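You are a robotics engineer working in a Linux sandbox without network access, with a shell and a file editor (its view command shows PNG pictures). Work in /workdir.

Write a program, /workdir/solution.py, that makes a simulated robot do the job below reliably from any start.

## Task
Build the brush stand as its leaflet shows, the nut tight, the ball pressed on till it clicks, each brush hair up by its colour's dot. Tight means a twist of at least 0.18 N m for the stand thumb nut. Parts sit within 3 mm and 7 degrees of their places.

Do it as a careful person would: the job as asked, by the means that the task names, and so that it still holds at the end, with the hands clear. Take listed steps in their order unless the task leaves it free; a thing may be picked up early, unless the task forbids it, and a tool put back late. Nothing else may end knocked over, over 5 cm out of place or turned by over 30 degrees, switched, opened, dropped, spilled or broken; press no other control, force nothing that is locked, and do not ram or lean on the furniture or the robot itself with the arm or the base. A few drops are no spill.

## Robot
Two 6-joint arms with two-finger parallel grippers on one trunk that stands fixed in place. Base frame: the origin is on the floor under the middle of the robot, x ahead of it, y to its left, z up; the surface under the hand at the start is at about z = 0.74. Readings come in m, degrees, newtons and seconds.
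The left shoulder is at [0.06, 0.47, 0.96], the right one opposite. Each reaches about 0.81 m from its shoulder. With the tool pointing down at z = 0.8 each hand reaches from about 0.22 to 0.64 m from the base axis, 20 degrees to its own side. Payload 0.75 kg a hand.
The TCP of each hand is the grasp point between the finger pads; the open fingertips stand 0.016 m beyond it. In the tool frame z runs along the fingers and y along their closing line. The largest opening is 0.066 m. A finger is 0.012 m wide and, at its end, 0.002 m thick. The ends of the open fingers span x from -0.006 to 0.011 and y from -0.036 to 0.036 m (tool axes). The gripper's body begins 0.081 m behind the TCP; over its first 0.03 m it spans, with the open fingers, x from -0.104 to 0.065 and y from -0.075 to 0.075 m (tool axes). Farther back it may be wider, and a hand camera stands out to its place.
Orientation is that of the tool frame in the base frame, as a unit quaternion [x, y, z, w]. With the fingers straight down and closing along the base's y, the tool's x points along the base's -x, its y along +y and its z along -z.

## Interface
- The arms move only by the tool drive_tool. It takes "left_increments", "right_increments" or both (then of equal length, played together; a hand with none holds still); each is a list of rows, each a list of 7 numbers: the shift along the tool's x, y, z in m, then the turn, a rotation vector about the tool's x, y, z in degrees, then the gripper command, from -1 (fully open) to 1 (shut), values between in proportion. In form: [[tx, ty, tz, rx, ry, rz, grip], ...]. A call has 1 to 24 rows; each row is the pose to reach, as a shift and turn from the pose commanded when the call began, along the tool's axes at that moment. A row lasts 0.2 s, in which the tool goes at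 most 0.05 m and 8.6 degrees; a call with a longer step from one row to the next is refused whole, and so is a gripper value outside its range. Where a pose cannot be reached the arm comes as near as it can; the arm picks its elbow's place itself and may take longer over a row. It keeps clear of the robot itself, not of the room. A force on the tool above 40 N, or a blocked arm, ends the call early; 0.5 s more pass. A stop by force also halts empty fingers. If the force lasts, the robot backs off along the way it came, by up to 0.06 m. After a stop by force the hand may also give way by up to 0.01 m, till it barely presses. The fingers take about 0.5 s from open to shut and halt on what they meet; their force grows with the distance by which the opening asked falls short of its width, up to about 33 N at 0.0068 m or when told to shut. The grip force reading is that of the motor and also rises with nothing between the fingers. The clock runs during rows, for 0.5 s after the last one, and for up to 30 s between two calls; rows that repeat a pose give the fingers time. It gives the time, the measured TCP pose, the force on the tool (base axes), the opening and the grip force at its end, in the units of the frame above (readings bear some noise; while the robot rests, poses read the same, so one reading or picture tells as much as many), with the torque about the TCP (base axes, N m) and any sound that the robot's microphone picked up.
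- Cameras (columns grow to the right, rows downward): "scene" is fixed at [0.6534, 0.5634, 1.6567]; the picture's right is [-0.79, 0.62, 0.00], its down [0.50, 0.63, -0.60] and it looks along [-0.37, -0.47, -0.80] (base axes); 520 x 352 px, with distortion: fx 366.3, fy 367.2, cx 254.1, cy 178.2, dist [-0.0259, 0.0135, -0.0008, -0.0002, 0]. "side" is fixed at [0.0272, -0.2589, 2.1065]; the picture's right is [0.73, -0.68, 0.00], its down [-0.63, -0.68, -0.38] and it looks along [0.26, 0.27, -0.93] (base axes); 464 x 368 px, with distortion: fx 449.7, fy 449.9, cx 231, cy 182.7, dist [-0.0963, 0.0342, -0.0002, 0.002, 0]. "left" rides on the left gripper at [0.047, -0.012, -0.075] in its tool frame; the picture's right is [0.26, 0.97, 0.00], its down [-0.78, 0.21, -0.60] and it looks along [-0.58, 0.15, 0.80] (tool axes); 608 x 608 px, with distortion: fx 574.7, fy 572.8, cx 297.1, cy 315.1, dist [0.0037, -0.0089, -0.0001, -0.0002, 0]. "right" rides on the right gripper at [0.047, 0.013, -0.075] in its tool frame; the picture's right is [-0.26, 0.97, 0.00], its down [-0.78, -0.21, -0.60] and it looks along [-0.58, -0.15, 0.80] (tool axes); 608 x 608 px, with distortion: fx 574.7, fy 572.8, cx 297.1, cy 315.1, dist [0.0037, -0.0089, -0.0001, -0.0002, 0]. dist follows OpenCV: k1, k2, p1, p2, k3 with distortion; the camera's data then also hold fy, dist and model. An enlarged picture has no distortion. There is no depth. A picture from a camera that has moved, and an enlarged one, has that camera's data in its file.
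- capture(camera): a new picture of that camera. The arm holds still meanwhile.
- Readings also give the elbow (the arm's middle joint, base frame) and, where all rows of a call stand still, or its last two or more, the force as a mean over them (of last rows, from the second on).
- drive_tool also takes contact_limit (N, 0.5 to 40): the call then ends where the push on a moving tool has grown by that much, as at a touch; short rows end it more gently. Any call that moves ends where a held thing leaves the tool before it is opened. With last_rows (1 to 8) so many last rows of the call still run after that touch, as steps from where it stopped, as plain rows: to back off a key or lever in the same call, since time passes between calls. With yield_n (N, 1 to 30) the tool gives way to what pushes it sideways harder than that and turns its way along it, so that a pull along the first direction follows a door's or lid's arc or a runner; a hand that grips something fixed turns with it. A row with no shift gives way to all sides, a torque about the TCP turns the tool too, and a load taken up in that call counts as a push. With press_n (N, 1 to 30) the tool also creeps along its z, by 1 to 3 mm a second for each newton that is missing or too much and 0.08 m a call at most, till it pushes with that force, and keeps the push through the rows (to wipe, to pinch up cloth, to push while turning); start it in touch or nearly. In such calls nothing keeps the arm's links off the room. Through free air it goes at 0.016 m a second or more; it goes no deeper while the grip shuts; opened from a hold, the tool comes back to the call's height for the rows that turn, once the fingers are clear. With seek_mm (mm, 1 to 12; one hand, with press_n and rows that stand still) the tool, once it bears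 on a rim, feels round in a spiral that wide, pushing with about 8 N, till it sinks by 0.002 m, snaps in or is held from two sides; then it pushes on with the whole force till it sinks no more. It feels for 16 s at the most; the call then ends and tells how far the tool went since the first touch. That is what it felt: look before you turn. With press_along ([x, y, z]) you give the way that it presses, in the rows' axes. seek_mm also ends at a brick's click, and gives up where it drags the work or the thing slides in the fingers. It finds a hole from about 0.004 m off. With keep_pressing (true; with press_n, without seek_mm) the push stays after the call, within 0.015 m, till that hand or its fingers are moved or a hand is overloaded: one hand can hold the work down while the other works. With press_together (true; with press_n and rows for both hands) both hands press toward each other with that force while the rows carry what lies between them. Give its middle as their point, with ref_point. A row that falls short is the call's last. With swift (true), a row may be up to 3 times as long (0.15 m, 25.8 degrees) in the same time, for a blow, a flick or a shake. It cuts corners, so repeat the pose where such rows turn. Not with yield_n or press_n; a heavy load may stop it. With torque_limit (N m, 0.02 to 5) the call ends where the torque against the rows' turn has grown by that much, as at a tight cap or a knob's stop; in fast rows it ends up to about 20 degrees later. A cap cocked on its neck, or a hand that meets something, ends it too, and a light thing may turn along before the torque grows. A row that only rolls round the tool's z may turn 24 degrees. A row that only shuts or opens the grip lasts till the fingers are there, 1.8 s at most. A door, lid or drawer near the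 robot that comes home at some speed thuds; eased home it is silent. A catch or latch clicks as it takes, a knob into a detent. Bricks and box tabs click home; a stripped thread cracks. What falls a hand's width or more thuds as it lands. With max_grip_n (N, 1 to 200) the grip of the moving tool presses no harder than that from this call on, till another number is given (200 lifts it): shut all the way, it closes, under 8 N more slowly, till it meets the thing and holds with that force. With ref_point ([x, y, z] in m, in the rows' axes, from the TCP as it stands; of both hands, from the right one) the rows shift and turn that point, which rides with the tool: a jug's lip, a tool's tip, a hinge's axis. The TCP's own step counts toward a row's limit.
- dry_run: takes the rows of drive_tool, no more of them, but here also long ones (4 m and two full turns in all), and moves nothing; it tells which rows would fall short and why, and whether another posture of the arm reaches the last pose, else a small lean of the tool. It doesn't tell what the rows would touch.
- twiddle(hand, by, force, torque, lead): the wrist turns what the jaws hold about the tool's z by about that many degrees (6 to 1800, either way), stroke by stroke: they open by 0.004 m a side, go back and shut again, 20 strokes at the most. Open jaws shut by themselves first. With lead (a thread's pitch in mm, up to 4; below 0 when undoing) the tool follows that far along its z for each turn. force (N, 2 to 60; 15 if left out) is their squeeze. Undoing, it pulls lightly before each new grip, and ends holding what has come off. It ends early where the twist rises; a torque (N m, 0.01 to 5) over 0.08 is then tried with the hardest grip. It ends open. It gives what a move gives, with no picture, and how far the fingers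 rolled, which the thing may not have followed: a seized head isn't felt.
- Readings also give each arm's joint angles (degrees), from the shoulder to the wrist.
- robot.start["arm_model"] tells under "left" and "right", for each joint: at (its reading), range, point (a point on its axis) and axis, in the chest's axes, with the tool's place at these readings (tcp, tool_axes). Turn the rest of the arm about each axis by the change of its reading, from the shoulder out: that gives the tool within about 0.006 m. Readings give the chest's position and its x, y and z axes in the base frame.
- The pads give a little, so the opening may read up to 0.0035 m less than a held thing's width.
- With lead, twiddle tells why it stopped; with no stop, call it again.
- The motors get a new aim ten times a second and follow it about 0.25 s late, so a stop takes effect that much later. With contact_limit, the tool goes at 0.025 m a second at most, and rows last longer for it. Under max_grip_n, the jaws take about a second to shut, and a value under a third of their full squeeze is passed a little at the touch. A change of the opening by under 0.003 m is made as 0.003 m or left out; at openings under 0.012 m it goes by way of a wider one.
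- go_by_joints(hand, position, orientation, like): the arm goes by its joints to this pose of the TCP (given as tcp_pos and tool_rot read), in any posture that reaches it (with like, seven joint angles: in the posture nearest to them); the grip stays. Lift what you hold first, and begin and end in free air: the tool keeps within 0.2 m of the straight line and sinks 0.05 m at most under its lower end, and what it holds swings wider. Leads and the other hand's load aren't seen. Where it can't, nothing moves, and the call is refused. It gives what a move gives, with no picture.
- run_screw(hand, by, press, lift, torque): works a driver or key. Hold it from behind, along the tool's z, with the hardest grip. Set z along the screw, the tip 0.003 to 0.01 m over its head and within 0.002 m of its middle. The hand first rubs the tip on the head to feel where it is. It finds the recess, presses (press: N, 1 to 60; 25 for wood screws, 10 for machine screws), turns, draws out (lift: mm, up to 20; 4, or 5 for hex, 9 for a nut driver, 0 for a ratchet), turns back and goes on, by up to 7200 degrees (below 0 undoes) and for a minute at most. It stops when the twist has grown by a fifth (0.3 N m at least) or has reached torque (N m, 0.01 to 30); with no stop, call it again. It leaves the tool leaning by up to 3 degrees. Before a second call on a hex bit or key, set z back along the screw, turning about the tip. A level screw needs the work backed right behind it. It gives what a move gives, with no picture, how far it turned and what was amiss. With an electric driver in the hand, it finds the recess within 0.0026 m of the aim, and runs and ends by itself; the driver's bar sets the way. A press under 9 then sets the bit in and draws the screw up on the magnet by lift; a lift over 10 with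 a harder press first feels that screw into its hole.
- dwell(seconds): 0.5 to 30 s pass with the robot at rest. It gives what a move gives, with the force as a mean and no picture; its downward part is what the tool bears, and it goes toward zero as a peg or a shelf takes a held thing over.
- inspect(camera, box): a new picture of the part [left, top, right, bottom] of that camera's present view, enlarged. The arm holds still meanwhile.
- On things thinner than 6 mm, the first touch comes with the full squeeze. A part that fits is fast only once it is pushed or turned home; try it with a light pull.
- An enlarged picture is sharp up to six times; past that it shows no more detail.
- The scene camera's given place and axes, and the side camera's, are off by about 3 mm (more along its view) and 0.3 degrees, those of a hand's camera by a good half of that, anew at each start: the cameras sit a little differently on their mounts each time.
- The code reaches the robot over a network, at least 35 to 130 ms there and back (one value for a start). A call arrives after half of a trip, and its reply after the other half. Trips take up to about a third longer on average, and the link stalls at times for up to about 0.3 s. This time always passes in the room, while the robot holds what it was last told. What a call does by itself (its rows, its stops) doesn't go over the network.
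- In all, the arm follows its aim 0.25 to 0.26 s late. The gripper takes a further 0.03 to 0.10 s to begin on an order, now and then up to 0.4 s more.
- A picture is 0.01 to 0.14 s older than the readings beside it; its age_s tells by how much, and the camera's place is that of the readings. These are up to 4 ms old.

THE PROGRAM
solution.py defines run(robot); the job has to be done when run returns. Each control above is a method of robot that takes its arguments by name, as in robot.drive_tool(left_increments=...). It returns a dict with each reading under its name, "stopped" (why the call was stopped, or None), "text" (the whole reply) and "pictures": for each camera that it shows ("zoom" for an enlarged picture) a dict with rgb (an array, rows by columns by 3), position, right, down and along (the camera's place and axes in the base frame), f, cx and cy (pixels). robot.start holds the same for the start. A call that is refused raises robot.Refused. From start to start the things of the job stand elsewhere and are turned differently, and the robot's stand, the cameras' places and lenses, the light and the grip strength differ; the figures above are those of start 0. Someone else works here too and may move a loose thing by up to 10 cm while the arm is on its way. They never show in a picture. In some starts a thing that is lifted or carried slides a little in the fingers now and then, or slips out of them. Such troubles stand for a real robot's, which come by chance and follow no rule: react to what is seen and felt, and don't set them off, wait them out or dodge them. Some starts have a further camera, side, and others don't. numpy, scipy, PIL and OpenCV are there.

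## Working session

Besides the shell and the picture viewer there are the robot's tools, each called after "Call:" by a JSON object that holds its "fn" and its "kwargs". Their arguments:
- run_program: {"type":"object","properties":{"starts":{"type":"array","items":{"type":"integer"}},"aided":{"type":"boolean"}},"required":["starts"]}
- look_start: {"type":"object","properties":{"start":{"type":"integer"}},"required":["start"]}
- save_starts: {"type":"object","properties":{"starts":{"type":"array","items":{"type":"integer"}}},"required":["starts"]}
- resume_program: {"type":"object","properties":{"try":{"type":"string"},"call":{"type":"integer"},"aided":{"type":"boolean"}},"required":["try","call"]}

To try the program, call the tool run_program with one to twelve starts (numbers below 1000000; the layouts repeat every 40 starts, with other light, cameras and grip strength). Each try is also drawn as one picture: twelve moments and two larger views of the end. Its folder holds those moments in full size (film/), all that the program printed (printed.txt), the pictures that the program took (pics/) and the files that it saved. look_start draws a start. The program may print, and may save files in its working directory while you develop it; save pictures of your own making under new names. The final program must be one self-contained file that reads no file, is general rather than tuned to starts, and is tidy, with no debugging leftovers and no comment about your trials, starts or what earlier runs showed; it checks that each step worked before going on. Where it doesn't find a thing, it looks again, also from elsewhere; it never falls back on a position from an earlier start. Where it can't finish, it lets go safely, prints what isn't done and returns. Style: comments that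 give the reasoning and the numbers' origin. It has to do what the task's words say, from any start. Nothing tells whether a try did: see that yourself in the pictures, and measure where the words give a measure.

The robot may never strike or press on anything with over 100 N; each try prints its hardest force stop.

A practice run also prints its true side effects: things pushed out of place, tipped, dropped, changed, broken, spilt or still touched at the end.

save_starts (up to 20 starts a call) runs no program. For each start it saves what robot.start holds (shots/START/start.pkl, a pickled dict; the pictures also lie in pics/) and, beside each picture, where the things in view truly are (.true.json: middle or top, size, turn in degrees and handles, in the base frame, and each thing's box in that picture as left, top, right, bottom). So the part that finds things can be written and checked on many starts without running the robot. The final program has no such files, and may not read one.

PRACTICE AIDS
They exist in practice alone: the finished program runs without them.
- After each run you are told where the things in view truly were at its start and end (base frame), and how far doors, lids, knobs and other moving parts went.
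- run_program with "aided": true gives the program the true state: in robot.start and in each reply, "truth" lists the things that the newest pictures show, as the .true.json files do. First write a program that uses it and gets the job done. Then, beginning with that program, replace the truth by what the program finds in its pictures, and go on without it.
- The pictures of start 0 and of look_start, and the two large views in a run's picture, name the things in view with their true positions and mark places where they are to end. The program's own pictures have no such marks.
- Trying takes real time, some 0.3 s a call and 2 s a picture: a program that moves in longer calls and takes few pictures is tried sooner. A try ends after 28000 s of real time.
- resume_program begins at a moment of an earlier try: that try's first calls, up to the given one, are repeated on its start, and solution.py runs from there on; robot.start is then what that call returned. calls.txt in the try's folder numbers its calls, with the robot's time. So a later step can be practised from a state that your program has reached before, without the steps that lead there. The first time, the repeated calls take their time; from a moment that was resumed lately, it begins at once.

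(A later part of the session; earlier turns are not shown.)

```bash
cd /workdir && wc -l src/* && cat src/j_job.py
```

```text
   108 src/a_geometry.py
    98 src/b_kinematics.py
   201 src/c_shapes.py
   238 src/d_vision.py
   346 src/e_arm.py
   163 src/f_kit.py
   388 src/g_finding.py
   211 src/h_planning.py
   332 src/i_bench.py
   528 src/j_job.py
     4 src/z_run.py
  2617 total
# ---------------------------------------------------------------------------
# The job
# ---------------------------------------------------------------------------

class Job(Bench):
    def __init__(self, robot):
        super().__init__(robot)
        self.tight = self.clicked = False
        # A picture in which next to nothing is found can leave a fit without a solution.
        self.mishaps = (Trouble, robot.Refused, ValueError, cv2.error)
        self.taken_from = None

    # -- planning a move

    def free_poses(self, part, rotation):
        """A few poses of a part, so turned, with 3 cm of room round it on the board; those handiest for both arms first."""
        spots, frame = apply(self.board, grid(BOARD_SIDES, 15 * MM).reshape(-1, 3)), resting(part.shape, rotation, 0 * Z)
        points = spots[:, None] + apply(frame, part.shape.skin[::5])
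        room = (np.divide(BOARD_SIDES, 2) - abs(apply(inverse(self.board), points)[..., :2])).min(2) + 15 * MM
        for thing in self.others(part):
            if not isinstance(thing.shape, Slab):
                room = np.minimum(room, thing.shape.distance(apply(inverse(thing.frame), points)))
        chosen = []
        for spot in sorted(spots[room.min(1) > 30 * MM],
                           key=lambda spot: sum((norm(spot - arm.shoulder) - 0.45) ** 2 for arm in self.arms)):
            if len(chosen) < 6 and all(norm(spot - other) > 0.08 for other in chosen):
                chosen.append(spot)
        return [shifted(frame, spot) for spot in chosen]

    def halts(self, part, lean):
        """Poses with this lean in which a part can be put down for a while."""
        if part.slender and not lean:
            holes = [self.place_of(brush)[:3, 3] for brush in self.brushes if self.guide.fitted and brush is not part]
            return [pose(position=hole + part.drop * Z) for hole in (*holes, *rack_holes(self.board))]
        # Left leaning sideways or towards the robot, it is easy to take again from its top end.
        return [frame for azimuth in ((90, 180, 270) if lean else (0,))
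                for frame in self.free_poses(part, about_z(azimuth * DEG) @ about_y(lean))]

    def move_home(self, part, frames):
        """The two stances of a move from one of these poses to the part's place; None if no grip suits both."""
        seat = shifted(self.place_of(part), part.drop * Z)
        for shallow in (False, True):
            grips = [Grip(slant, part.floor, shallow) for slant in part.slants]
            if move := best_move(stances(self.arms, part, frames, grips), stances(self.arms, part, [seat], grips)):
                return move
        return None

    def move_to_halt(self, part, frames, leans, suits):
        """The same for a move to a halt that suits. For that any slant will do, and other places along the part."""
        offsets = (0, -33, 32, -63) if part.slender else (0,) if part is self.ball else (0, -3, 3)
        # Fingers that run along a brush can't back away from it.
        slants, unsuited = [slant for slant in range(-170, 180, 10) if 20 <= abs(slant) <= 160 or not part.slender], []
        for offset, shallow in [(0, False)] + [(offset, True) for offset in offsets]:
            grips = [Grip(slant, part.floor + offset * MM, shallow) for slant in slants]
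            starts = [start for start in stances(self.arms, part, frames, grips) if start.crowding < math.inf]
            for lean in leans if starts else ():
                ends = stances(self.arms, part, self.halts(part, lean), sorted({start.grip for start in starts}))
                while move := best_move(starts, [end for end in ends if end.frame.tobytes() not in unsuited]):
                    if suits(move[1].frame):
                        return move
                    unsuited.append(move[1].frame.tobytes())
        return None

    def plan(self, part):
        """A part's next move, on a way to its place with as few halts as can be; None if there is none."""
        def by_one_halt(frames):
            return self.move_to_halt(part, frames, part.rests if part.slender else [0], lambda frame: self.move_home(part, [frame]))

        if not self.move_home(part, [shifted(self.place_of(part), part.drop * Z)]):
            return None
        frames = part.either_way()
        # The lean of a nut or ball is known well enough only when it stands on its flat.
        direct = part not in (self.nut, self.ball) or part.axis[2] > 0.94
        move = direct and self.move_home(part, frames) or by_one_halt(frames)
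        if move or part.slender:
            return move
        return (self.move_to_halt(part, frames, part.rests[1:], lambda frame: by_one_halt([frame]))
                or self.any_move(part, lambda frame: True))

    def any_move(self, part, suits):
        """A move to a halt that suits, however the part then lies. Failing that, a mere start: the halt is left open."""
        move = self.move_to_halt(part, part.either_way(), part.rests, suits)
        if not (move or part.slender or part.keyed) and (start := last_resort(self.arms, part)):
            return [start]
        return move

    @contextlib.contextmanager
    def supposing(self, frames):
        """For planning: as if these parts were in these poses."""
        real = {part: part.frame for part in frames}
        try:
            for part in frames:
                part.frame = frames[part]
            yield
        finally:
            for part in real:
                part.frame = real[part]

    def blockers(self, part):
        """A move that a part would have without some of the others, and those others."""
        def without(others):
            with self.supposing({other: shifted(other.frame, -Z) for other in others}):
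                return self.plan(part)

        blockers = [other for other in self.others(part) if other in self.parts and (other.slender or not other.fitted)]
        move = without(blockers)
        for other in sorted(blockers, key=lambda other: (not other.slender, -norm(other.middle - part.middle))) if move else ():
            rest = [thing for thing in blockers if thing is not other]
            if better := (without(rest) if any(stance.needs(other, other.frame) for stance in move) else move):
                move, blockers = better, rest
        if not (move and blockers):
            for arm in self.arms:
                arm.unlucky.clear()
            raise Trouble(f"no grip reaches the {part.name}")
        return move, blockers

    def stance_at(self, part, slants, swing_by=0.0, shallow=False):
        """The best stance at a fitted part from which the hand can also turn so far either way about the post."""
        def free(stance, angle):
            path = stance.arm.arc(stance.joints, self.foot.middle, angle)
            return (len(path) >= abs(angle) / (6 * DEG) and strain([stance.joints, *path]) < 3
                    and all(gap(stance.arm.balls(joints, stance.opening), strangers) > 10 * MM for joints in path))

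        strangers = [thing for thing in self.others(part) if not thing.close]
        for stance in sorted(stances(self.arms, part, [part.frame], [Grip(slant, part.floor, shallow) for slant in slants]),
                             key=lambda stance: stance.strain + 0.03 * abs(stance.grip.slant - slants[0])):
            if stance.crowding < math.inf and free(stance, swing_by) and free(stance, -swing_by):
                return stance
        raise Trouble(f"no grip reaches the {part.name}")

    # -- picking and placing

    def approach(self, stance):
        """Put the open fingers round a part, looking twice on the way in."""
        arm, part = stance.arm, stance.part
        part.frame, part.doubtful = stance.frame, True
        arm.other.park()
        arm.open(stance.opening + 10 * MM)
        arm.travel(stance.behind)
        views = [arm.look()]
        self.measure(part, views, 8 * MM)
        moved = difference(part.frame @ stance.hold, stance.frame @ stance.hold)
        if norm(moved[:3]) > 6 * MM or norm(moved[3:]) > 10 * DEG:
            raise Trouble(f"the {part.name} has been moved")
        arm.open(stance.opening)
        arm.slide(behind(part.frame @ stance.hold, 14 * MM), 7 * MM)
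        views.append(arm.look())
        self.measure(part, views, 2 * MM)
        arm.move_to(part.frame @ stance.hold)

    def pick(self, start):
        arm, part = start.arm, start.part
        self.approach(start)
        if start.grip.shallow:
            arm.follow([arm.aim], push=2.5)
        arm.shut()
        if not arm.holds(part):
            raise Trouble(f"the fingers missed the {part.name}")
        arm.load, self.taken_from = part, start.frame
        arm.in_hand = between_pads(inverse(arm.tool) @ part.frame, part is self.ball and start.grip.roll != 0)
        part.taken = True
        arm.move_by(start.lift * Z, 7 * MM)

    def post_watcher(self, end, tip):
        """Have the other arm look on from the side, for a hand's own camera can't see a brush's tip."""
        arm, side = end.arm, (end.frame @ end.hold)[:3, 1]
        room = [arm.bulk(joints) for joints in (end.above, end.joints, end.behind)]
        arm.other.open()
        arm.other.travel(vantage(arm.other, [tip + rise * Z for rise in (5 * MM, 30 * MM, 60 * MM)], self.obstacles() + room[:1],
                                 lambda direction: 3 * (1 - abs(direction @ side)) + 2 * abs(direction[2] + 0.45), room))

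    def views_of(self, arm, part, point):
        """A picture by the working hand and, of a brush, one by the arm that looks on."""
        return [arm.look()] + ([arm.other.look_closely(point + 30 * MM * Z, 80 * MM)] if part.slender else [])

    def hover(self, end, goal, lift):
        """Bring the load over its goal by eye; that goal as it was seen is returned."""
        arm, part = end.arm, end.part
        # The rod's chamfer takes in a bore from 1.4 mm off, and the holes a brush's tip from 2 to 3 mm.
        tolerance = 1.3 * MM if part.slender else 0.9 * MM if self.at_stand(goal) else 4 * MM
        for _ in range(4):
            part.frame = arm.tool @ arm.in_hand
            views = self.views_of(arm, part, goal[:3, 3] + lift)
            self.watch(arm, views)
            # To make up for more than this, the hand would leave the room that was planned for it.
            if between(arm.in_hand[:3, 2], end.hold[2, :3]) > 14 * DEG:
                raise Trouble(f"the {part.name} has swivelled in the fingers")
            seen = self.as_seen(part, goal, views[-1])
            miss = difference(shifted(seen, lift), part.frame)
            if norm(miss[:2]) < 1.2 * tolerance and abs(miss[2]) < 3 * MM and norm(miss[3:]) < 2.5 * DEG:
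                break
            arm.home_in(shifted(seen, lift), tolerance)
        return seen

    def lower(self, arm, height):
        """Lower the load to a height. False if it sticks on the way.

        The arm gives by about 1 mm a newton, so its lag behind the aim tells of a touch far better than the force does.
        """
        free, wiggles = difference(arm.tool, arm.aimed)[2], 0
        for _ in range(50):
            left = (arm.tool @ arm.in_hand)[2, 3] - height
            lag = difference(arm.tool, arm.aimed)[2] - free
            if left < 1.2 * MM and lag > 1.5 * MM or left < -1 * MM:
                return True
            wiggles = wiggles + 1 if lag > 3 * MM else 0
            if wiggles > 6:
                break
            if wiggles:
                arm.wiggle(min(wiggles, 3) * 0.8 * MM)
            else:
                arm.move_by(-min(8 * MM, left + 3 * MM - lag) * Z, 4 * MM, rest=0)
        return False

    def place(self, end, azimuth):
        """Carry the load, held from this azimuth, to its end stance, lower it there, let go and look at it."""
        arm, part = end.arm, end.part
        # The part may be turned about its axis to suit the grip at this end.
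        goal = end.frame @ pose(about_z((end.azimuth - azimuth) * DEG))
        lift = headroom(part, goal, self.obstacles()) * Z
        arm.travel(end.above)
        if part.slender:
            self.post_watcher(end, goal[:3, 3] + lift)
        # Along its line of sight the onlooker can't judge the tip, so that is where to search.
        search = 2 * MM * part.slender * level(heading(goal[:3, 3] - arm.other.tool[:3, 3]))
        for sense in (0, -1, 1):
            height = self.hover(end, goal, lift + sense * search)[2, 3]
            if self.lower(arm, height):
                break
            if in_rack(part, arm.tool @ arm.in_hand):
                # It stands on the step in the hole, where it will keel over a little.
                self.let_go(arm, end.opening)
                self.locate(part)
                return
            arm.move_by(lift + (height + 8 * MM - (arm.aimed @ arm.in_hand)[2, 3]) * Z)
        else:
            raise Trouble(f"the {part.name} sticks on its way down")
        self.let_go(arm, end.opening)
        self.measure(part, views := self.views_of(arm, part, goal[:3, 3] + lift + 30 * MM * Z), 4 * MM)
        if part.keyed:
            # Held in the hand, a dish or disc hides the stand.
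            self.as_seen(part, goal, views[-1])

    def let_go(self, arm, opening):
        if part := arm.load:
            part.frame = arm.tool @ arm.in_hand
            if not arm.holds(part):
                part.frame = resting(part.shape, part.frame[:3, :3], ground(part.middle, self.obstacles()))
        arm.load = None
        arm.open(opening)
        arm.slide(behind(arm.aimed, BACK_OFF), 8 * MM)

    def in_place(self, part):
        seat = self.place_of(part)
        miss = part.middle - apply(seat, part.shape.middle)
        lean = min(between(frame[:3, 2], Z) for frame in part.either_way())
        return norm(miss[:2]) < (6 if part.slender else 3) * MM and -3 * MM < miss[2] < part.drop + 2.5 * MM and lean < 7 * DEG

    def carry(self, start, end=None):
        with wary_of(start):
            self.pick(start)
        if end:
            with wary_of(end):
                self.place(end, start.azimuth)
        else:
            self.put_down(start.arm)

    def put_down(self, arm):
        """Put a load down as it now sits in the hand, back where it was or at any halt."""
        part = arm.load
        arm.other.park()
        azimuth, grip = grip_of(arm.in_hand)
        choices = [self.halts(part, lean) for lean in (*part.rests, between((arm.tool @ arm.in_hand)[:3, 2], Z))]
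        # A small part is better off upright in the open than as it lay.
        choices.insert(0 if part.slender or part.keyed else len(choices), [self.taken_from])
        for frames in choices:
            for end in sorted(stances([arm], part, frames, [grip]), key=lambda end: end.strain):
                if end.crowding < math.inf:
                    with wary_of(end):
                        self.place(end, azimuth)
                    return
        raise Trouble(f"there is no place for the {part.name}")

    def set_aside(self, part, wanted):
        """Put a part where it is out of the way of the wanted move. If brushes hem it in, they have to go first."""
        def move_off(thing):
            return self.any_move(thing, lambda frame: not any(stance.needs(thing, frame) for stance in wanted)
                                 and (thing is part or apart(frame) > 0.12))

        def apart(frame):
            return norm((frame - part.frame)[:2, 3])

        if part.doubtful:
            self.locate(part)
        neighbours = [brush for brush in self.others(part) if brush.slender and apart(brush.frame) < 0.12]
        while any(stance.needs(part, part.frame) for stance in wanted):
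            choice = [part, *sorted(neighbours, key=lambda brush: apart(brush.frame))]
            if not (move := next(filter(None, map(move_off, choice)), None)):
                raise Trouble(f"the {part.name} is in the way")
            move[0].part.fitted = False
            self.carry(*move)
            if move[0].part is part:
                return
            neighbours.remove(move[0].part)

    def bring_forward(self, part):
        """Move a part out from behind the post, if the stand will bar the way to it by the time of its turn."""
        def handy(frame):
            with self.supposing({other: self.place_of(other) for other in self.stack[:self.stack.index(part)]} | {part: frame}):
                return len(self.plan(part) or ()) == 2

        if part.frame is not None and not handy(part.frame):
            self.locate(part)
            if not handy(part.frame) and (move := self.any_move(part, handy)):
                self.foot_doubtful = True
                self.carry(*move)

    def fit(self, part, make_way=True):
        """Bring a part to its place, by way of halts if need be. If it may not make way for itself, it may have to wait."""
        if self.foot_doubtful:
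            self.locate_stand()
        part.fitted = False
        for _ in range(6):
            if part.doubtful or part.frame is None:
                self.locate(part)
            if not self.in_place(part):
                if move := self.plan(part):
                    self.carry(*move)
                elif not make_way:
                    return
                else:
                    move, blockers = self.blockers(part)
                    if not any([self.persist(self.set_aside, other, move, tries=2) for other in blockers]):
                        break
            if self.in_place(part):
                part.fitted, part.doubtful = True, False
                if not part.slender:
                    self.centre(part)
                return
        raise Trouble(f"the {part.name} does not get to its place")

    # -- the nut and the ball

    def stroke(self, arm, angle, pieces=1):
        """Grip, turn about the post, open and turn back. The greatest twist read on the way is returned."""
        back, twists = [arm.aim], []
        arm.shut()
        for _ in range(pieces):
            back += (path := arm.arc(arm.aim, self.foot.middle, angle / pieces))
            arm.follow(path, rest=0)
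            twists.append(arm.twist)
        arm.open(self.nut.width + 10 * MM)
        arm.follow(back[-2::-1])
        return max(twists)

    def follow_nut(self, arm, grip, doubt=(1e-5, 1e-5, 2 * MM)):
        """See where the strokes have dragged the stand and how high the nut is on it, and go to this grip on the nut."""
        view = arm.look()
        fit = self.fit_disc(self.guide, [view], 3 * MM)
        if fit.support < 0.35:
            raise Trouble("the stand has moved")
        self.move_stand(shifted(self.foot.frame, (fit.frame - self.guide.frame)[:3, 3]))
        self.guide.frame = fit.frame
        self.centre(self.guide)
        self.measure(self.nut, [view], 2 * MM, doubt)
        arm.slide(shifted(grip, self.nut.frame[:3, 3]))

    def run_down(self, arm):
        """Turn the nut in long strokes to within a millimetre of the washer; its 5.6 turns take 24 of them."""
        arm.follow(arm.arc(arm.aim, self.foot.middle, 42 * DEG))
        grip = shifted(arm.aimed, -self.nut.frame[:3, 3] - 0.5 * MM * Z)
        # The first picture fixes where the rod is as seen from here, so that the others give the nut's height.
        self.follow_nut(arm, grip, (2 * MM, 2 * MM, 1e-5))
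        for _ in range(36):
            height = (self.nut.frame - self.place_of(self.nut))[2, 3]
            if height < 1 * MM or self.stroke(arm, -84 * DEG) > TIGHT and height < 2 * MM:
                return
            self.follow_nut(arm, grip)
        raise Trouble("the nut does not run down its thread")

    def tighten(self):
        """Screw the nut down. The arms can't point straight down at the post, so the hand swings round it.

        The full grip slips on the nut at 0.2 to 0.3 N m, which makes it a torque wrench. The twist
        is read at rest, when it has already eased by a fifth, so a reading of TIGHT is on the safe side.
        """
        self.nut.doubtful = True
        self.fit(self.nut)
        stance = self.stance_at(self.nut, self.nut.slants, 42 * DEG)
        arm, firm = stance.arm, 0
        self.approach(stance)
        self.run_down(arm)
        # A long slip would walk the fingers off the nut, so the last strokes are short.
        # The swing to where they begin shows what the joints' friction alone reads as.
        arm.follow(arm.arc(arm.aim, self.foot.middle, -24 * DEG))
        friction, grip = max(arm.twist, 0), shifted(arm.aimed, -self.nut.frame[:3, 3])
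        for _ in range(36):
            self.follow_nut(arm, grip)
            firm += self.stroke(arm, -36 * DEG, 3) - friction >= TIGHT
            if firm == 5:
                break
        self.tight = firm > 1
        self.let_go(arm, stance.opening)
        self.nut.frame = self.place_of(self.nut)
        self.foot_doubtful = True
        if not self.tight:
            raise Trouble("the nut does not read as tight")

    def true_up(self):
        """Tightening drags the discs round as far as their play goes; turn the holes back over the dots."""
        for tries_left in (2, 1, 0):
            self.locate_stand()
            skew = wrap(heading(self.guide.frame[:, 0]) - heading(self.foot.frame[:, 0]), 45 * DEG)
            if abs(skew) < 1.5 * DEG or not tries_left:
                return
            # Only nearly level fingers fit between the disc and the nut's rim.
            stance = self.stance_at(self.guide, (75, 72), 12 * DEG, shallow=True)
            self.approach(stance)
            # The clamped discs creep after the fingers by about 1.3 degrees a stroke; the nut stays.
            for _ in range(round(abs(skew) / (1.3 * DEG))):
                self.stroke(stance.arm, -math.copysign(9 * DEG, skew))
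            self.let_go(stance.arm, stance.opening)
            self.centre(self.guide)

    def press_ball(self):
        """Press with the shut fingertips on the ball's top, for between the pads it slips at 10 N."""
        stance = self.stance_at(self.ball, self.ball.slants[1:])
        arm = stance.arm
        top = apply(self.place_of(self.ball), (self.ball.shape.height + self.ball.drop) * Z)
        touch = pose((stance.frame @ stance.hold)[:3, :3], top) @ pose(position=(-FINGER_MIDDLE - 5 * MM, 0, -FINGER_TIP))
        arm.other.park()
        arm.travel(stance.above)
        arm.slide(shifted(touch, 12 * MM * Z))
        arm.shut()
        arm.slide(shifted(touch, 6 * MM * Z))
        arm.move_to(touch)
        # Push fits take up to 25 N, the joints' friction some more, and the robot stops at 40 N.
        for push in range(7, 36, 4):
            if not any(arm.heard_snap for arm in self.arms):
                arm.follow([arm.aim], push=push)
        self.clicked = any(arm.heard_snap for arm in self.arms)
        arm.move_by(12 * MM * Z)
        self.let_go(arm, stance.opening)
        self.measure(self.ball, [arm.look()], 2 * MM)
        self.centre(self.ball)
        if not self.clicked:
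            raise Trouble("the ball does not click")

    def review(self):
        """Look the stand over; a brush that doesn't show where it was left is looked for."""
        self.locate_stand()
        views = self.views_round([apply(self.foot.frame, ROD_TOP * Z)], 0.1, [])
        for brush in self.brushes:
            if brush.fitted and likeness(brush, brush.frame, views, self.others(brush)) < 0.3:
                brush.fitted, brush.doubtful = False, True
                self.locate(brush)
                brush.fitted = self.in_place(brush)

    # -- keeping going

    def lift_clear(self, arm):
        arm.move_by(headroom(arm.load, arm.tool @ arm.in_hand, self.obstacles()) * Z)

    def set_down_below(self, arm):
        lowest = apply(arm.tool @ arm.in_hand, arm.load.shape.skin)[:, 2].min()
        arm.move_by((TABLE - lowest) * Z, contact_limit=6)

    def recover(self):
        """Put back what a hand holds, and get the hands clear."""
        for arm in self.arms:
            arm.read(self.robot.dwell(seconds=1.0))
            if self.board is not None and gap(arm.balls(arm.joints, carried=arm.carried), self.stand()) < 25 * MM:
                self.foot_doubtful = True
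            for way_out in (self.lift_clear, self.put_down) * 3 + (self.set_down_below,):
                if arm.load and arm.holds(arm.load):
                    with contextlib.suppress(*self.mishaps):
                        way_out(arm)
            with contextlib.suppress(*self.mishaps):
                if arm.load or gap(arm.balls(arm.joints), self.obstacles()) < 15 * MM:
                    self.let_go(arm, arm.load.width + 8 * MM if arm.load else arm.opening + 8 * MM * (arm.grip == 1))

    def persist(self, step, *arguments, tries=6):
        """Do a step; after a trouble, look again and begin it anew. False if it never works."""
        for attempt in range(tries):
            try:
                if attempt == 2 and self.board is not None:
                    # Something else may have been moved into the way.
                    self.take_stock()
                step(*arguments)
                return True
            except self.mishaps as trouble:
                self.trouble = trouble
                self.recover()
        print(f"Gave up: {self.trouble}.")
        return False

    def fit_brushes(self):
        # The racks are on the right, so the holes far from that arm are filled while the near ones are still empty.
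        shoulder = self.arms[1].shoulder
        for make_way in (False, True, True, True):
            loose, waiting = [brush for brush in self.brushes if not brush.fitted], []
            for due in sorted(loose, key=lambda brush: -norm(self.place_of(brush)[:3, 3] - shoulder)):
                # Each brush leaves room and a free hole behind, so those that had to wait get another turn.
                waiting = [brush for brush in (due, *waiting) if self.persist(self.fit, brush, make_way, tries=3) and not brush.fitted]
            if loose:
                self.persist(self.review, tries=2)

    def build(self):
        if not self.persist(self.survey, tries=3):
            return
        for part in self.stack[3:]:
            self.persist(self.bring_forward, part, tries=2)
        if not all(self.persist(self.fit, part) for part in self.stack[:-1]):
            return
        self.persist(self.tighten, tries=4)
        self.persist(self.true_up, tries=2)
        if self.persist(self.fit, self.ball):
            self.persist(self.press_ball)
        self.persist(self.locate_stand, tries=2)
        self.fit_brushes()
        for arm in self.arms:
            self.persist(arm.park, tries=2)

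    def undone(self):
        return ([f"the {part.name} is not in its place" for part in self.parts if not part.fitted]
                + ["the nut is not tight"] * (not self.tight) + ["the ball has not clicked"] * (not self.clicked))
```

```bash
cd /workdir && cat src/f_kit.py src/h_planning.py
```

```text
# ---------------------------------------------------------------------------
# The kit. Sizes are in mm, measured in enlarged pictures from several sides.
# ---------------------------------------------------------------------------

TABLE = 0.740
TABLE_EDGE = 0.21
MAT = TABLE + 12 * MM
TIGHT = 0.18
ROD_TOP = 146 * MM
POST_SHOULDER = 115 * MM
HOLE_RING = 40 * MM
# The sockets' floor is 3 mm above the underside of their disc, which sits at 44 mm.
SOCKET_FLOOR = 47 * MM
# A rack's holes narrow this far above the board. A brush put back may rest on that step, leaning by up to 8 degrees.
RACK_STEP = 7 * MM
BOARD_SIDES = (0.32, 0.80)
BOARD_GREY = np.array([128.0, 135.0, 133.0])
# The leaflet is an A3 tent card whose face leans back by 35 degrees.
LEAFLET_SIDES = (0.297, 0.42)
LEAFLET_LEAN = 35 * DEG

# The dots, anticlockwise from above as on the leaflet.
COLOURS = ("white", "black", "purple", "blue", "green", "yellow", "orange", "red")
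# A paint is: hue and its spread (degrees), least and most saturation, least and most value.
PAINTS = {
    "white": (0, 180, 0.0, 0.14, 0.64, 2.0),
    "black": (0, 180, 0.0, 0.50, 0.0, 0.35),
    "purple": (270, 22, 0.35, 1.0, 0.15, 2.0),
    "blue": (222, 22, 0.40, 1.0, 0.15, 2.0),
    "green": (125, 30, 0.35, 1.0, 0.15, 2.0),
    "yellow": (52, 11, 0.58, 1.0, 0.35, 2.0),
    "orange": (26, 12, 0.66, 1.0, 0.45, 2.0),
    "red": (0, 12, 0.50, 1.0, 0.28, 2.0),
    "brown": (22, 11, 0.22, 0.64, 0.12, 0.62),
    "brass": (45, 14, 0.45, 1.0, 0.20, 2.0),
    "wood": (48, 26, 0.16, 0.60, 0.45, 2.0),
    "grey": (0, 180, 0.0, 0.16, 0.3, 2.0),
}


class Part(Thing):
    """A loose part.

    width is its diameter where it is gripped, and floor the height in it down
    to which the fingertips go. slants are the angles between the fingers and
    its axis at which it can be fitted, best first. rests are the leans of its
    axis at which it comes to rest. drop is how far above its seat it is let go.
    A reversible part fits either way up, and a keyed one has a square hole.
    """

    def __init__(self, name, shape, paint, width, floor, slants, rests=(0,), drop=0, reversible=False, keyed=False):
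        super().__init__(name, shape, paint=paint)
        self.width, self.floor, self.drop = width * MM, floor * MM, drop * MM
        self.slants, self.rests = slants, np.array(rests) * DEG
        self.reversible, self.keyed = reversible, keyed
        self.coat = shape.skin
        self.seat = None
        self.guesses, self.last_seen = [], None
        self.taken = self.fitted = False
        self.doubtful = True

    def either_way(self):
        """Its pose and, if it is reversible, the same with the other end taken as its top."""
        return [self.frame] + [self.frame @ pose(about_y(math.pi), self.shape.height * Z)] * self.reversible


def foot_shape():
    # The white dot is a mere outline and the rim is rounded, so neither gives a clear edge.
    dots = station_circles(65 * MM, 14.2 * MM, 6.9 * MM, 24)[1:]
    post = [line(a, b, 24) for a, b in zip(square(5 * MM, 14 * MM), square(5 * MM, POST_SHOULDER))]
    return Turned([(0, 0), (76, 0), (76, 14), (4.9, 14), (4.9, 115), (2.9, 118), (2.9, 145), (2, 146), (0, 146)],
                  dots + post, slice(5, None))


def hubbed(rim, height, marks=()):
    """A dish or disc round the hub that they all have, with its square hole."""
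    profile = [(5, 0), *rim, (12.5, rim[-1][1]), (12.5, height), (5, height)]
    return Turned(profile, square_edges(5.25 * MM, height * MM) + list(marks), slice(1, -1))


def tube(outer, inner, height):
    return Turned([(inner, 0), (outer, 0), (outer, height), (inner, height)])


def ball_shape():
    """It is turned in six bands, and can rest on each; its hole is in the flat one."""
    marks = [circle(0 * Z, 7 * MM, 30), circle(0 * Z, 4.3 * MM, 20), circle(1.2 * MM * Z, 3.2 * MM, 20)]
    shape = Turned([(0, 9), (3.2, 9), (3.2, 1.2), (4.3, 0), (7, 0), (10.5, 4), (12, 10), (10.5, 16), (6.5, 20.5), (0, 22)],
                   marks, smooth=True)
    shape.middle = 10 * MM * Z
    return shape


def brush_shape(ferrule):
    """All handles swell alike over their length, which ends where the ferrule begins."""
    handle = [(radius, share * ferrule) for radius, share in
              ((2.2, 0.003), (3.25, 0.25), (4.4, 0.5), (4.8, 0.62), (5.0, 0.76), (4.85, 0.86), (4.45, 0.93), (3.8, 1))]
    ends = [circle(0 * Z, 1.9 * MM, 14), circle(ferrule * MM * Z, 3.8 * MM, 20)]
    return Turned([(0, 0), *handle, (3.7, 175), (0, 190)], ends, slice(0, 9), rims=False)


def furniture():
    """The table, and the robot's own deck with the 25 mm by which the robot keeps clear of it."""
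    return [Thing("table", Slab((1.0, 1.6, 0.1)), pose(position=(TABLE_EDGE + 0.5, 0, TABLE - 0.05)), close=True),
            Thing("deck", Block((0.4, 1.3, 0.1)), pose(position=(-0.01, 0, 0.808)))]


def board_fixtures(board):
    """The board, given the middle of its top, and what is fixed on it."""
    blocks = [("far rack", (30, 210, 35), (30, -255)), ("near rack", (30, 210, 35), (-60, -255)),
              ("washer's rest", (32, 7, 8), (-110, 45)), ("peg", (14, 14, 12), (45, 135))]
    things = [Thing(name, Block(np.array(sides) * MM), board @ pose(position=np.r_[place, sides[2] / 2] * MM), paint="wood")
              for name, sides, place in blocks]
    return things + [Thing("board", Slab((*BOARD_SIDES, 0.04)), shifted(board, -0.02 * Z), close=True)]


def rack_hole_shape():
    return Turned([(4.5, 34), (6, 34), (6, 35), (4.5, 35)], [circle(35 * MM * Z, 3.8 * MM, 40)], slice(0))


def rack_holes(board):
    return apply(board, [(x * MM, (-255 + 55 * k) * MM, 0) for x in (30, -60) for k in (-1.5, -0.5, 0.5, 1.5)])


def in_rack(part, frame):
    return part.slender and frame[2, 2] > 0.98 and frame[2, 3] < MAT + 20 * MM


def stack_parts():
    """What goes on the post, in the leaflet's order, each seated on the one before."""
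    nut = Turned([(3.35, 0), (7.5, 0), (7.5, 5), (13, 5), (13, 13), (12, 14), (3.35, 14)])
    parts = [
        Part("drip dish", hubbed([(54, 0), (56, 8), (53.5, 8), (51, 3)], 16),
             "white", 25, 5.5, (50, 55, 45), keyed=True),
        Part("short sleeve", tube(11.5, 7.55, 14), "black", 23, 3, (48, 55, 42), (0, 90, 35), reversible=True),
        Part("socket disc", hubbed([(50, 0), (50, 11)], 23, station_circles(HOLE_RING, 11 * MM, 5.15 * MM)),
             "wood", 25, 13.5, (32, 25, 40, 50), keyed=True),
        Part("long sleeve", tube(11.5, 7.55, 34), "black", 23, 16, (25, 15, 35, 45, 55), (0, 90, 35), reversible=True),
        Part("guide disc", hubbed([(50, 0), (50, 5.2), (49.3, 6)], 18, station_circles(HOLE_RING, 6 * MM, 5.7 * MM)),
             "brown", 25, 8.5, (25, 15, 35, 45, 55), keyed=True),
        Part("washer", tube(11, 3.5, 3), "red", 22, -1, (10, 18, 26, 35), drop=2.2, reversible=True),
        Part("thumb nut", nut, "brass", 26, 2, (18, 26, 35, 45), (0, 42, 90, 180), drop=5.6),
        Part("ball", ball_shape(), "brown", 24, 3, (10, 18, 26, 35, 45), (0, 49, 76, 104, 132, 167), drop=2),
    ]
    height = 14 * MM
    for part in parts:
        part.seat = pose(position=height * Z)
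        height += part.shape.height
    # The ball does not reach the nut, for its hole is only 9 mm deep.
    parts[-1].seat = pose(position=(ROD_TOP - 9 * MM) * Z)
    return parts


def brush_parts():
    ferrules = dict(white=137, black=134.5, purple=142, blue=145.5, green=139.5, yellow=144, orange=148, red=151.5)
    brushes = [Part(f"{colour} brush", brush_shape(ferrules[colour]), colour, 10, 108, (45, 35, 55, 65, 78, 88),
                    (0, 89), drop=2) for colour in COLOURS]
    for index, brush in enumerate(brushes):
        brush.seat = pose(position=station(index, HOLE_RING, SOCKET_FLOOR))
        brush.coat = brush.coat[brush.coat[:, 2] < (ferrules[COLOURS[index]] + 1) * MM]
    return brushes


# ---------------------------------------------------------------------------
# Choosing an arm and a grip that suit both ends of a move
# ---------------------------------------------------------------------------

# The pads pinch a part's axis 6 mm behind the fingertips.
PINCH = 6 * MM
# From this far back along the fingers the camera sees a part above the fingertips.
BACK_OFF = 45 * MM

# slant is the angle in degrees between the fingers and the part's axis, and floor the
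# height in the part of the fingertips' lower corner. In a shallow grip that corner
# stays 1.3 mm inside the part's outline, so that one lying flat can be taken.
# Only the ball can be held with a roll, the pads not square to its axis.
Grip = collections.namedtuple("Grip", "slant floor shallow roll", defaults=[0])


@functools.lru_cache(maxsize=50000)
def holding(part, azimuth, grip):
    """The tool's pose in the frame of a part that it holds from this azimuth."""
    sine, cosine = abs(math.sin(grip.slant * DEG)), abs(math.cos(grip.slant * DEG))
    depth, floor = PINCH, grip.floor
    if grip.shallow and part.slender:
        depth = (np.interp(floor, *part.shape.profile.T[::-1]) - 1.3 * MM - 5.6 * MM * cosine) / max(sine, 0.5)
    elif grip.shallow and abs(grip.slant) < 70:
        floor = max(floor, 1.3 * MM)
    pinch = pose(tool_axes(azimuth * DEG, grip.slant * DEG, grip.roll * DEG), (floor + depth * cosine + 5.6 * MM * sine) * Z)
    return pinch @ pose(position=(-FINGER_MIDDLE, 0, depth - FINGER_TIP))


def grip_of(in_hand):
    """The azimuth and grip nearest to how a part sits in the hand."""
    tool = inverse(in_hand)
    sense = 1 if np.cross(tool[:3, 2], tool[:3, 1])[2] > 0 else -1
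    if abs(tool[2, 1]) < 0.15:
        azimuth, roll = heading(tool[:, 1]) - math.pi / 2, 0
    else:
        azimuth, roll = heading(sense * tool[:, 2]), math.atan(-tool[2, 1] / tool[2, 0])
    slant = math.atan2(tool[:3, 2] @ level(azimuth), -tool[2, 2])
    height = apply(tool, (FINGER_MIDDLE, 0, FINGER_TIP - PINCH))[2]
    floor = height - PINCH * abs(math.cos(slant)) - 5.6 * MM * abs(math.sin(slant))
    return azimuth / DEG, Grip(slant / DEG, floor, True, roll / DEG)


def between_pads(held, askew=False):
    """A pose in the hand, once the pads have drawn the axis into the plane between them; if askew, only the middle."""
    pinch = apply(inverse(held), (FINGER_MIDDLE, 0, FINGER_TIP - PINCH)) * Z
    rotation = swing(held[:3, 2], held[:3, 2] * (1, askew, 1)) @ held[:3, :3]
    return pose(rotation, apply(held, pinch) * (1, 0, 1)) @ pose(position=-pinch)


def behind(tool, distance):
    return tool @ pose(position=-distance * Z)


def strain(path):
    """How unfit postures are for fine work: near full stretch or a joint's stop, wrist nearly straight or much twisted."""
    path = np.array(path)
    return (np.interp(path[:, 2].min() / DEG, (24, 34, 60), (7, 1.3, 0)) + np.interp(spare(path) / DEG, (0, 4.7), (7, 0))
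            + np.interp(abs(path[:, 4]).min() / DEG, (0, 10, 25), (12.5, 1.5, 0))
            + 0.15 * abs(path[:, 3]).max() + 0.1 * abs(path[:, 5]).max())


class Stance:
    """A posture that holds a part at rest, with the ways from there upward and back along the fingers."""

    def __init__(self, arm, part, frame, azimuth, grip, hold, joints, lift, things):
        self.arm, self.part, self.frame, self.azimuth, self.grip = arm, part, frame, azimuth, grip
        self.hold, self.joints, self.lift, self.things = hold, joints, lift, things
        # What has gone wrong once is better tried in another way.
        self.strain = strain([joints]) + 2 * sum(abs(joints - other).max() < 12 * DEG for other in arm.unlucky)
        self.in_hole = part.slender and frame[2, 2] > 0.9
        self.above = self.behind = self.opening = None

    def crowding(self):
        """The cost of these ways, with the best opening of the fingers; infinite if there is no room.

        It is worked out only when asked for, and sets the ways' ends and the opening.
        """
        arm, tool = self.arm, self.frame @ self.hold
        # In a shallow grip the fingertips are meant to touch the ground.
        margin = -0.8 * MM if self.grip.shallow else 1 * MM
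        # Only the fingers may come close to anything, and only to the ground and to a stand that they work at.
        close = [thing for thing in self.things
                 if isinstance(thing.shape, Slab) or thing.close and norm((thing.frame - self.frame)[:2, 3]) < 0.05]
        strangers, itself = [thing for thing in self.things if thing not in close], Thing("itself", self.part.shape, self.frame)
        # A second thing between the fingers would trap the hand.
        throat = np.array([(*apply(tool, -depth * MM * Z), 8 * MM) for depth in range(15, 70, 10)])
        if gap(arm.balls(self.joints, self.part.width), self.things) < margin or gap(throat, strangers) < 0:
            return math.inf
        up, back = (arm.straight(self.joints, goal, 15 * MM) for goal in (shifted(tool, self.lift * Z), behind(tool, BACK_OFF)))
        if not (up and back):
            return math.inf
        self.above, self.behind, path = up[-1], back[-1], [self.joints, *back, *up]
        firm = [thing for thing in self.things if thing.close and not isinstance(thing.shape, Slab)]
        least, tightest = math.inf, 4.5 * MM if self.in_hole else margin + 1 * MM
        for play, cost in ((14 * MM, 0), (7 * MM, 0.7)):
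            room = 12 * MM
            for joints in path:
                balls = arm.balls(joints, self.part.width + play)
                room = min(room, gap(balls, strangers), gap(balls[balls[:, 3] > 0], firm) - 3 * MM)
                if room < tightest or gap(balls, [*close, itself]) < margin:
                    break
            else:
                if (cost := cost + 3 * (1 - room / (12 * MM))) < least:
                    least, self.opening = cost, self.part.width + play
            if least <= 0.7:
                break
        extra = strain(path) - strain(path[:1])
        # A standing brush has enough other ways to be choosy.
        return least + extra if self.strain + extra < (6 if self.in_hole else 13) else math.inf

    def needs(self, part, frame):
        """Whether the arm needs the room that a part would take in this pose."""
        things = [Thing(part.name, part.shape, frame)]
        return any(gap(self.arm.balls(joints, self.opening), things) < 12 * MM for joints in (self.joints, self.above, self.behind))


@contextlib.contextmanager
def wary_of(stance):
    """The stance counts as unlucky unless what is done with it comes to its end."""
    stance.arm.unlucky.append(stance.joints)
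    yield
    stance.arm.unlucky.pop()


def headroom(part, frame, things):
    """How far above this pose a part is clear, by 3 mm, of the post or hole that it stands on or in."""
    tops = ground(frame[:3, 3] + grid((18 * MM, 18 * MM), 3 * MM), things)[..., 2]
    return max(tops.max() - apply(frame, part.shape.skin)[:, 2].min(), 0) + 3 * MM


def stances(arms, part, frames, grips):
    """All stances within reach for a part in one of these poses, the fingers level or pointing down."""
    found, things = [], [thing for thing in arms[0].obstacles() if thing is not part]
    for frame in frames:
        lift = max(headroom(part, frame, things) + 14 * MM, 30 * MM)
        for grip, azimuth in itertools.product(grips, range(0, 360, 10)):
            tool = frame @ (hold := holding(part, azimuth, grip))
            if tool[2, 2] < 0.05:
                found += [Stance(arm, part, frame, azimuth, grip, hold, joints, lift, things)
                          for arm in arms for joints in arm.solutions(tool) if spare(joints) > 1 * DEG]
    return found


def last_resort(arms, part):
    """A stance in which the very fingertips get hold of a small part, bred from chance ones; or None.

    The pads may come askew, for they turn the part square as they shut. Both
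    they and the part reach at least 2.5 mm beyond the point that is pinched.
    """
    def judged(arm, spin, values):
        azimuth, tilt, roll, across, depth, height = values = np.clip(values, least, most)
        rotation = tool_axes(heading(part.middle - arm.shoulder) + azimuth * DEG, tilt * DEG, (spin + roll) * DEG)
        tool = (pose(rotation, apply(part.frame, height * Z))
                @ pose(position=(across * MM - FINGER_MIDDLE, 0, depth * MM - FINGER_TIP)))
        askew = 0 if part.shape.smooth else abs(rotation[:, 1] @ part.axis)
        if askew > 0.7 or (joints := arm.reach(tool)) is None or spare(joints) < 1 * DEG:
            return []
        hold, balls = inverse(part.frame) @ tool, arm.balls(joints, part.width + 7 * MM)
        stance = Stance(arm, part, part.frame, *grip_of(inverse(hold)), hold, joints, 30 * MM, things)
        crowding = max(0, 3 - 3 * gap(balls, things) / MM) + max(0, 3 - gap(balls, strangers) / (4 * MM))
        return [(stance.strain + crowding + 12 * askew + 0.4 * (abs(across) - depth), stance, spin, values)]

    things = [thing for thing in arms[0].obstacles() if thing is not part]
    strangers, chance = [thing for thing in things if not thing.close], np.random.default_rng(0)
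    low, high = (part.shape.middle[2],) * 2 if part.shape.smooth else (2.5 * MM, part.shape.height - 2.5 * MM)
    least, most = np.array([(-70, -20, -25, -3.5, 2.5, low), (70, 80, 25, 3.5, 6, high)])
    found = [item for arm, spin in itertools.product(arms, (0, 180))
             for values in chance.uniform(least, most, (4000, 6)) for item in judged(arm, spin, values)]
    for spread in (0.08, 0.06, 0.04, 0.03, 0.02, 0.01):
        found += [item for _, stance, spin, values in sorted(found, key=first)[:40] * 15
                  for item in judged(stance.arm, spin, chance.normal(values, spread * (most - least)))]
    return next((stance for _, stance, _, _ in sorted(found, key=first) if stance.crowding < math.inf), None)


def best_move(starts, ends):
    """The best two stances, one of each, that have the same grip; None if there are none."""
    pairs, alike = [], collections.defaultdict(list)
    for end in ends:
        alike[end.arm, end.grip].append(end)
    for start in starts:
        # A shallow grip holds a brush only weakly, and one that stands has no need of it.
        for end in () if start.in_hole and start.grip.shallow else alike[start.arm, start.grip]:
            if not start.part.keyed or (start.azimuth - end.azimuth) % 90 == 0:
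                effort = 0.5 * start.strain + end.strain + 0.1 * abs(start.joints - end.joints).sum()
                pairs.append((effort + 0.03 * abs(end.grip.slant - end.part.slants[0]), start, end))
    least, best = math.inf, None
    for cost, start, end in sorted(pairs, key=first):
        if cost < least and cost + end.crowding < least and cost + end.crowding + start.crowding < least:
            least, best = cost + end.crowding + start.crowding, (start, end)
    return best


def vantage(arm, points, screens, wish, avoid=()):
    """A posture from which the camera sees these points past the screens.

    wish gives the cost of a direction of view, and avoid is room to be left free.
    """
    target, options, things = np.mean(points, axis=0), [], [*arm.surroundings(), *avoid]
    for distance, azimuth, tilt in itertools.product((0.17, 0.22, 0.28, 0.36), range(-75, 76, 15), (-15, 0, 15, 30, 42)):
        tool = arm.looking(target, distance, heading(target - arm.shoulder) + azimuth * DEG, tilt * DEG)
        if (joints := arm.reach(tool)) is not None and strain([joints]) < 4:
            eye = (tool @ arm.mount)[:3, 3]
            hidden = np.mean([gap(np.pad(np.linspace(point, eye, 60)[4:], ((0, 0), (0, 1))), screens) < 2 * MM for point in points])
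            options.append((wish(unit(target - eye)) + 3 * (distance + hidden) + 0.05 * abs(joints - arm.joints).sum(), joints))
    roomy = (joints for _, joints in sorted(options, key=first) if gap(arm.balls(joints), things) > 20 * MM)
    for joints in itertools.islice(roomy, 4):
        if arm.route(joints) is not None:
            return joints
    raise Trouble(f"the {arm.side} arm has nowhere to look from")
```

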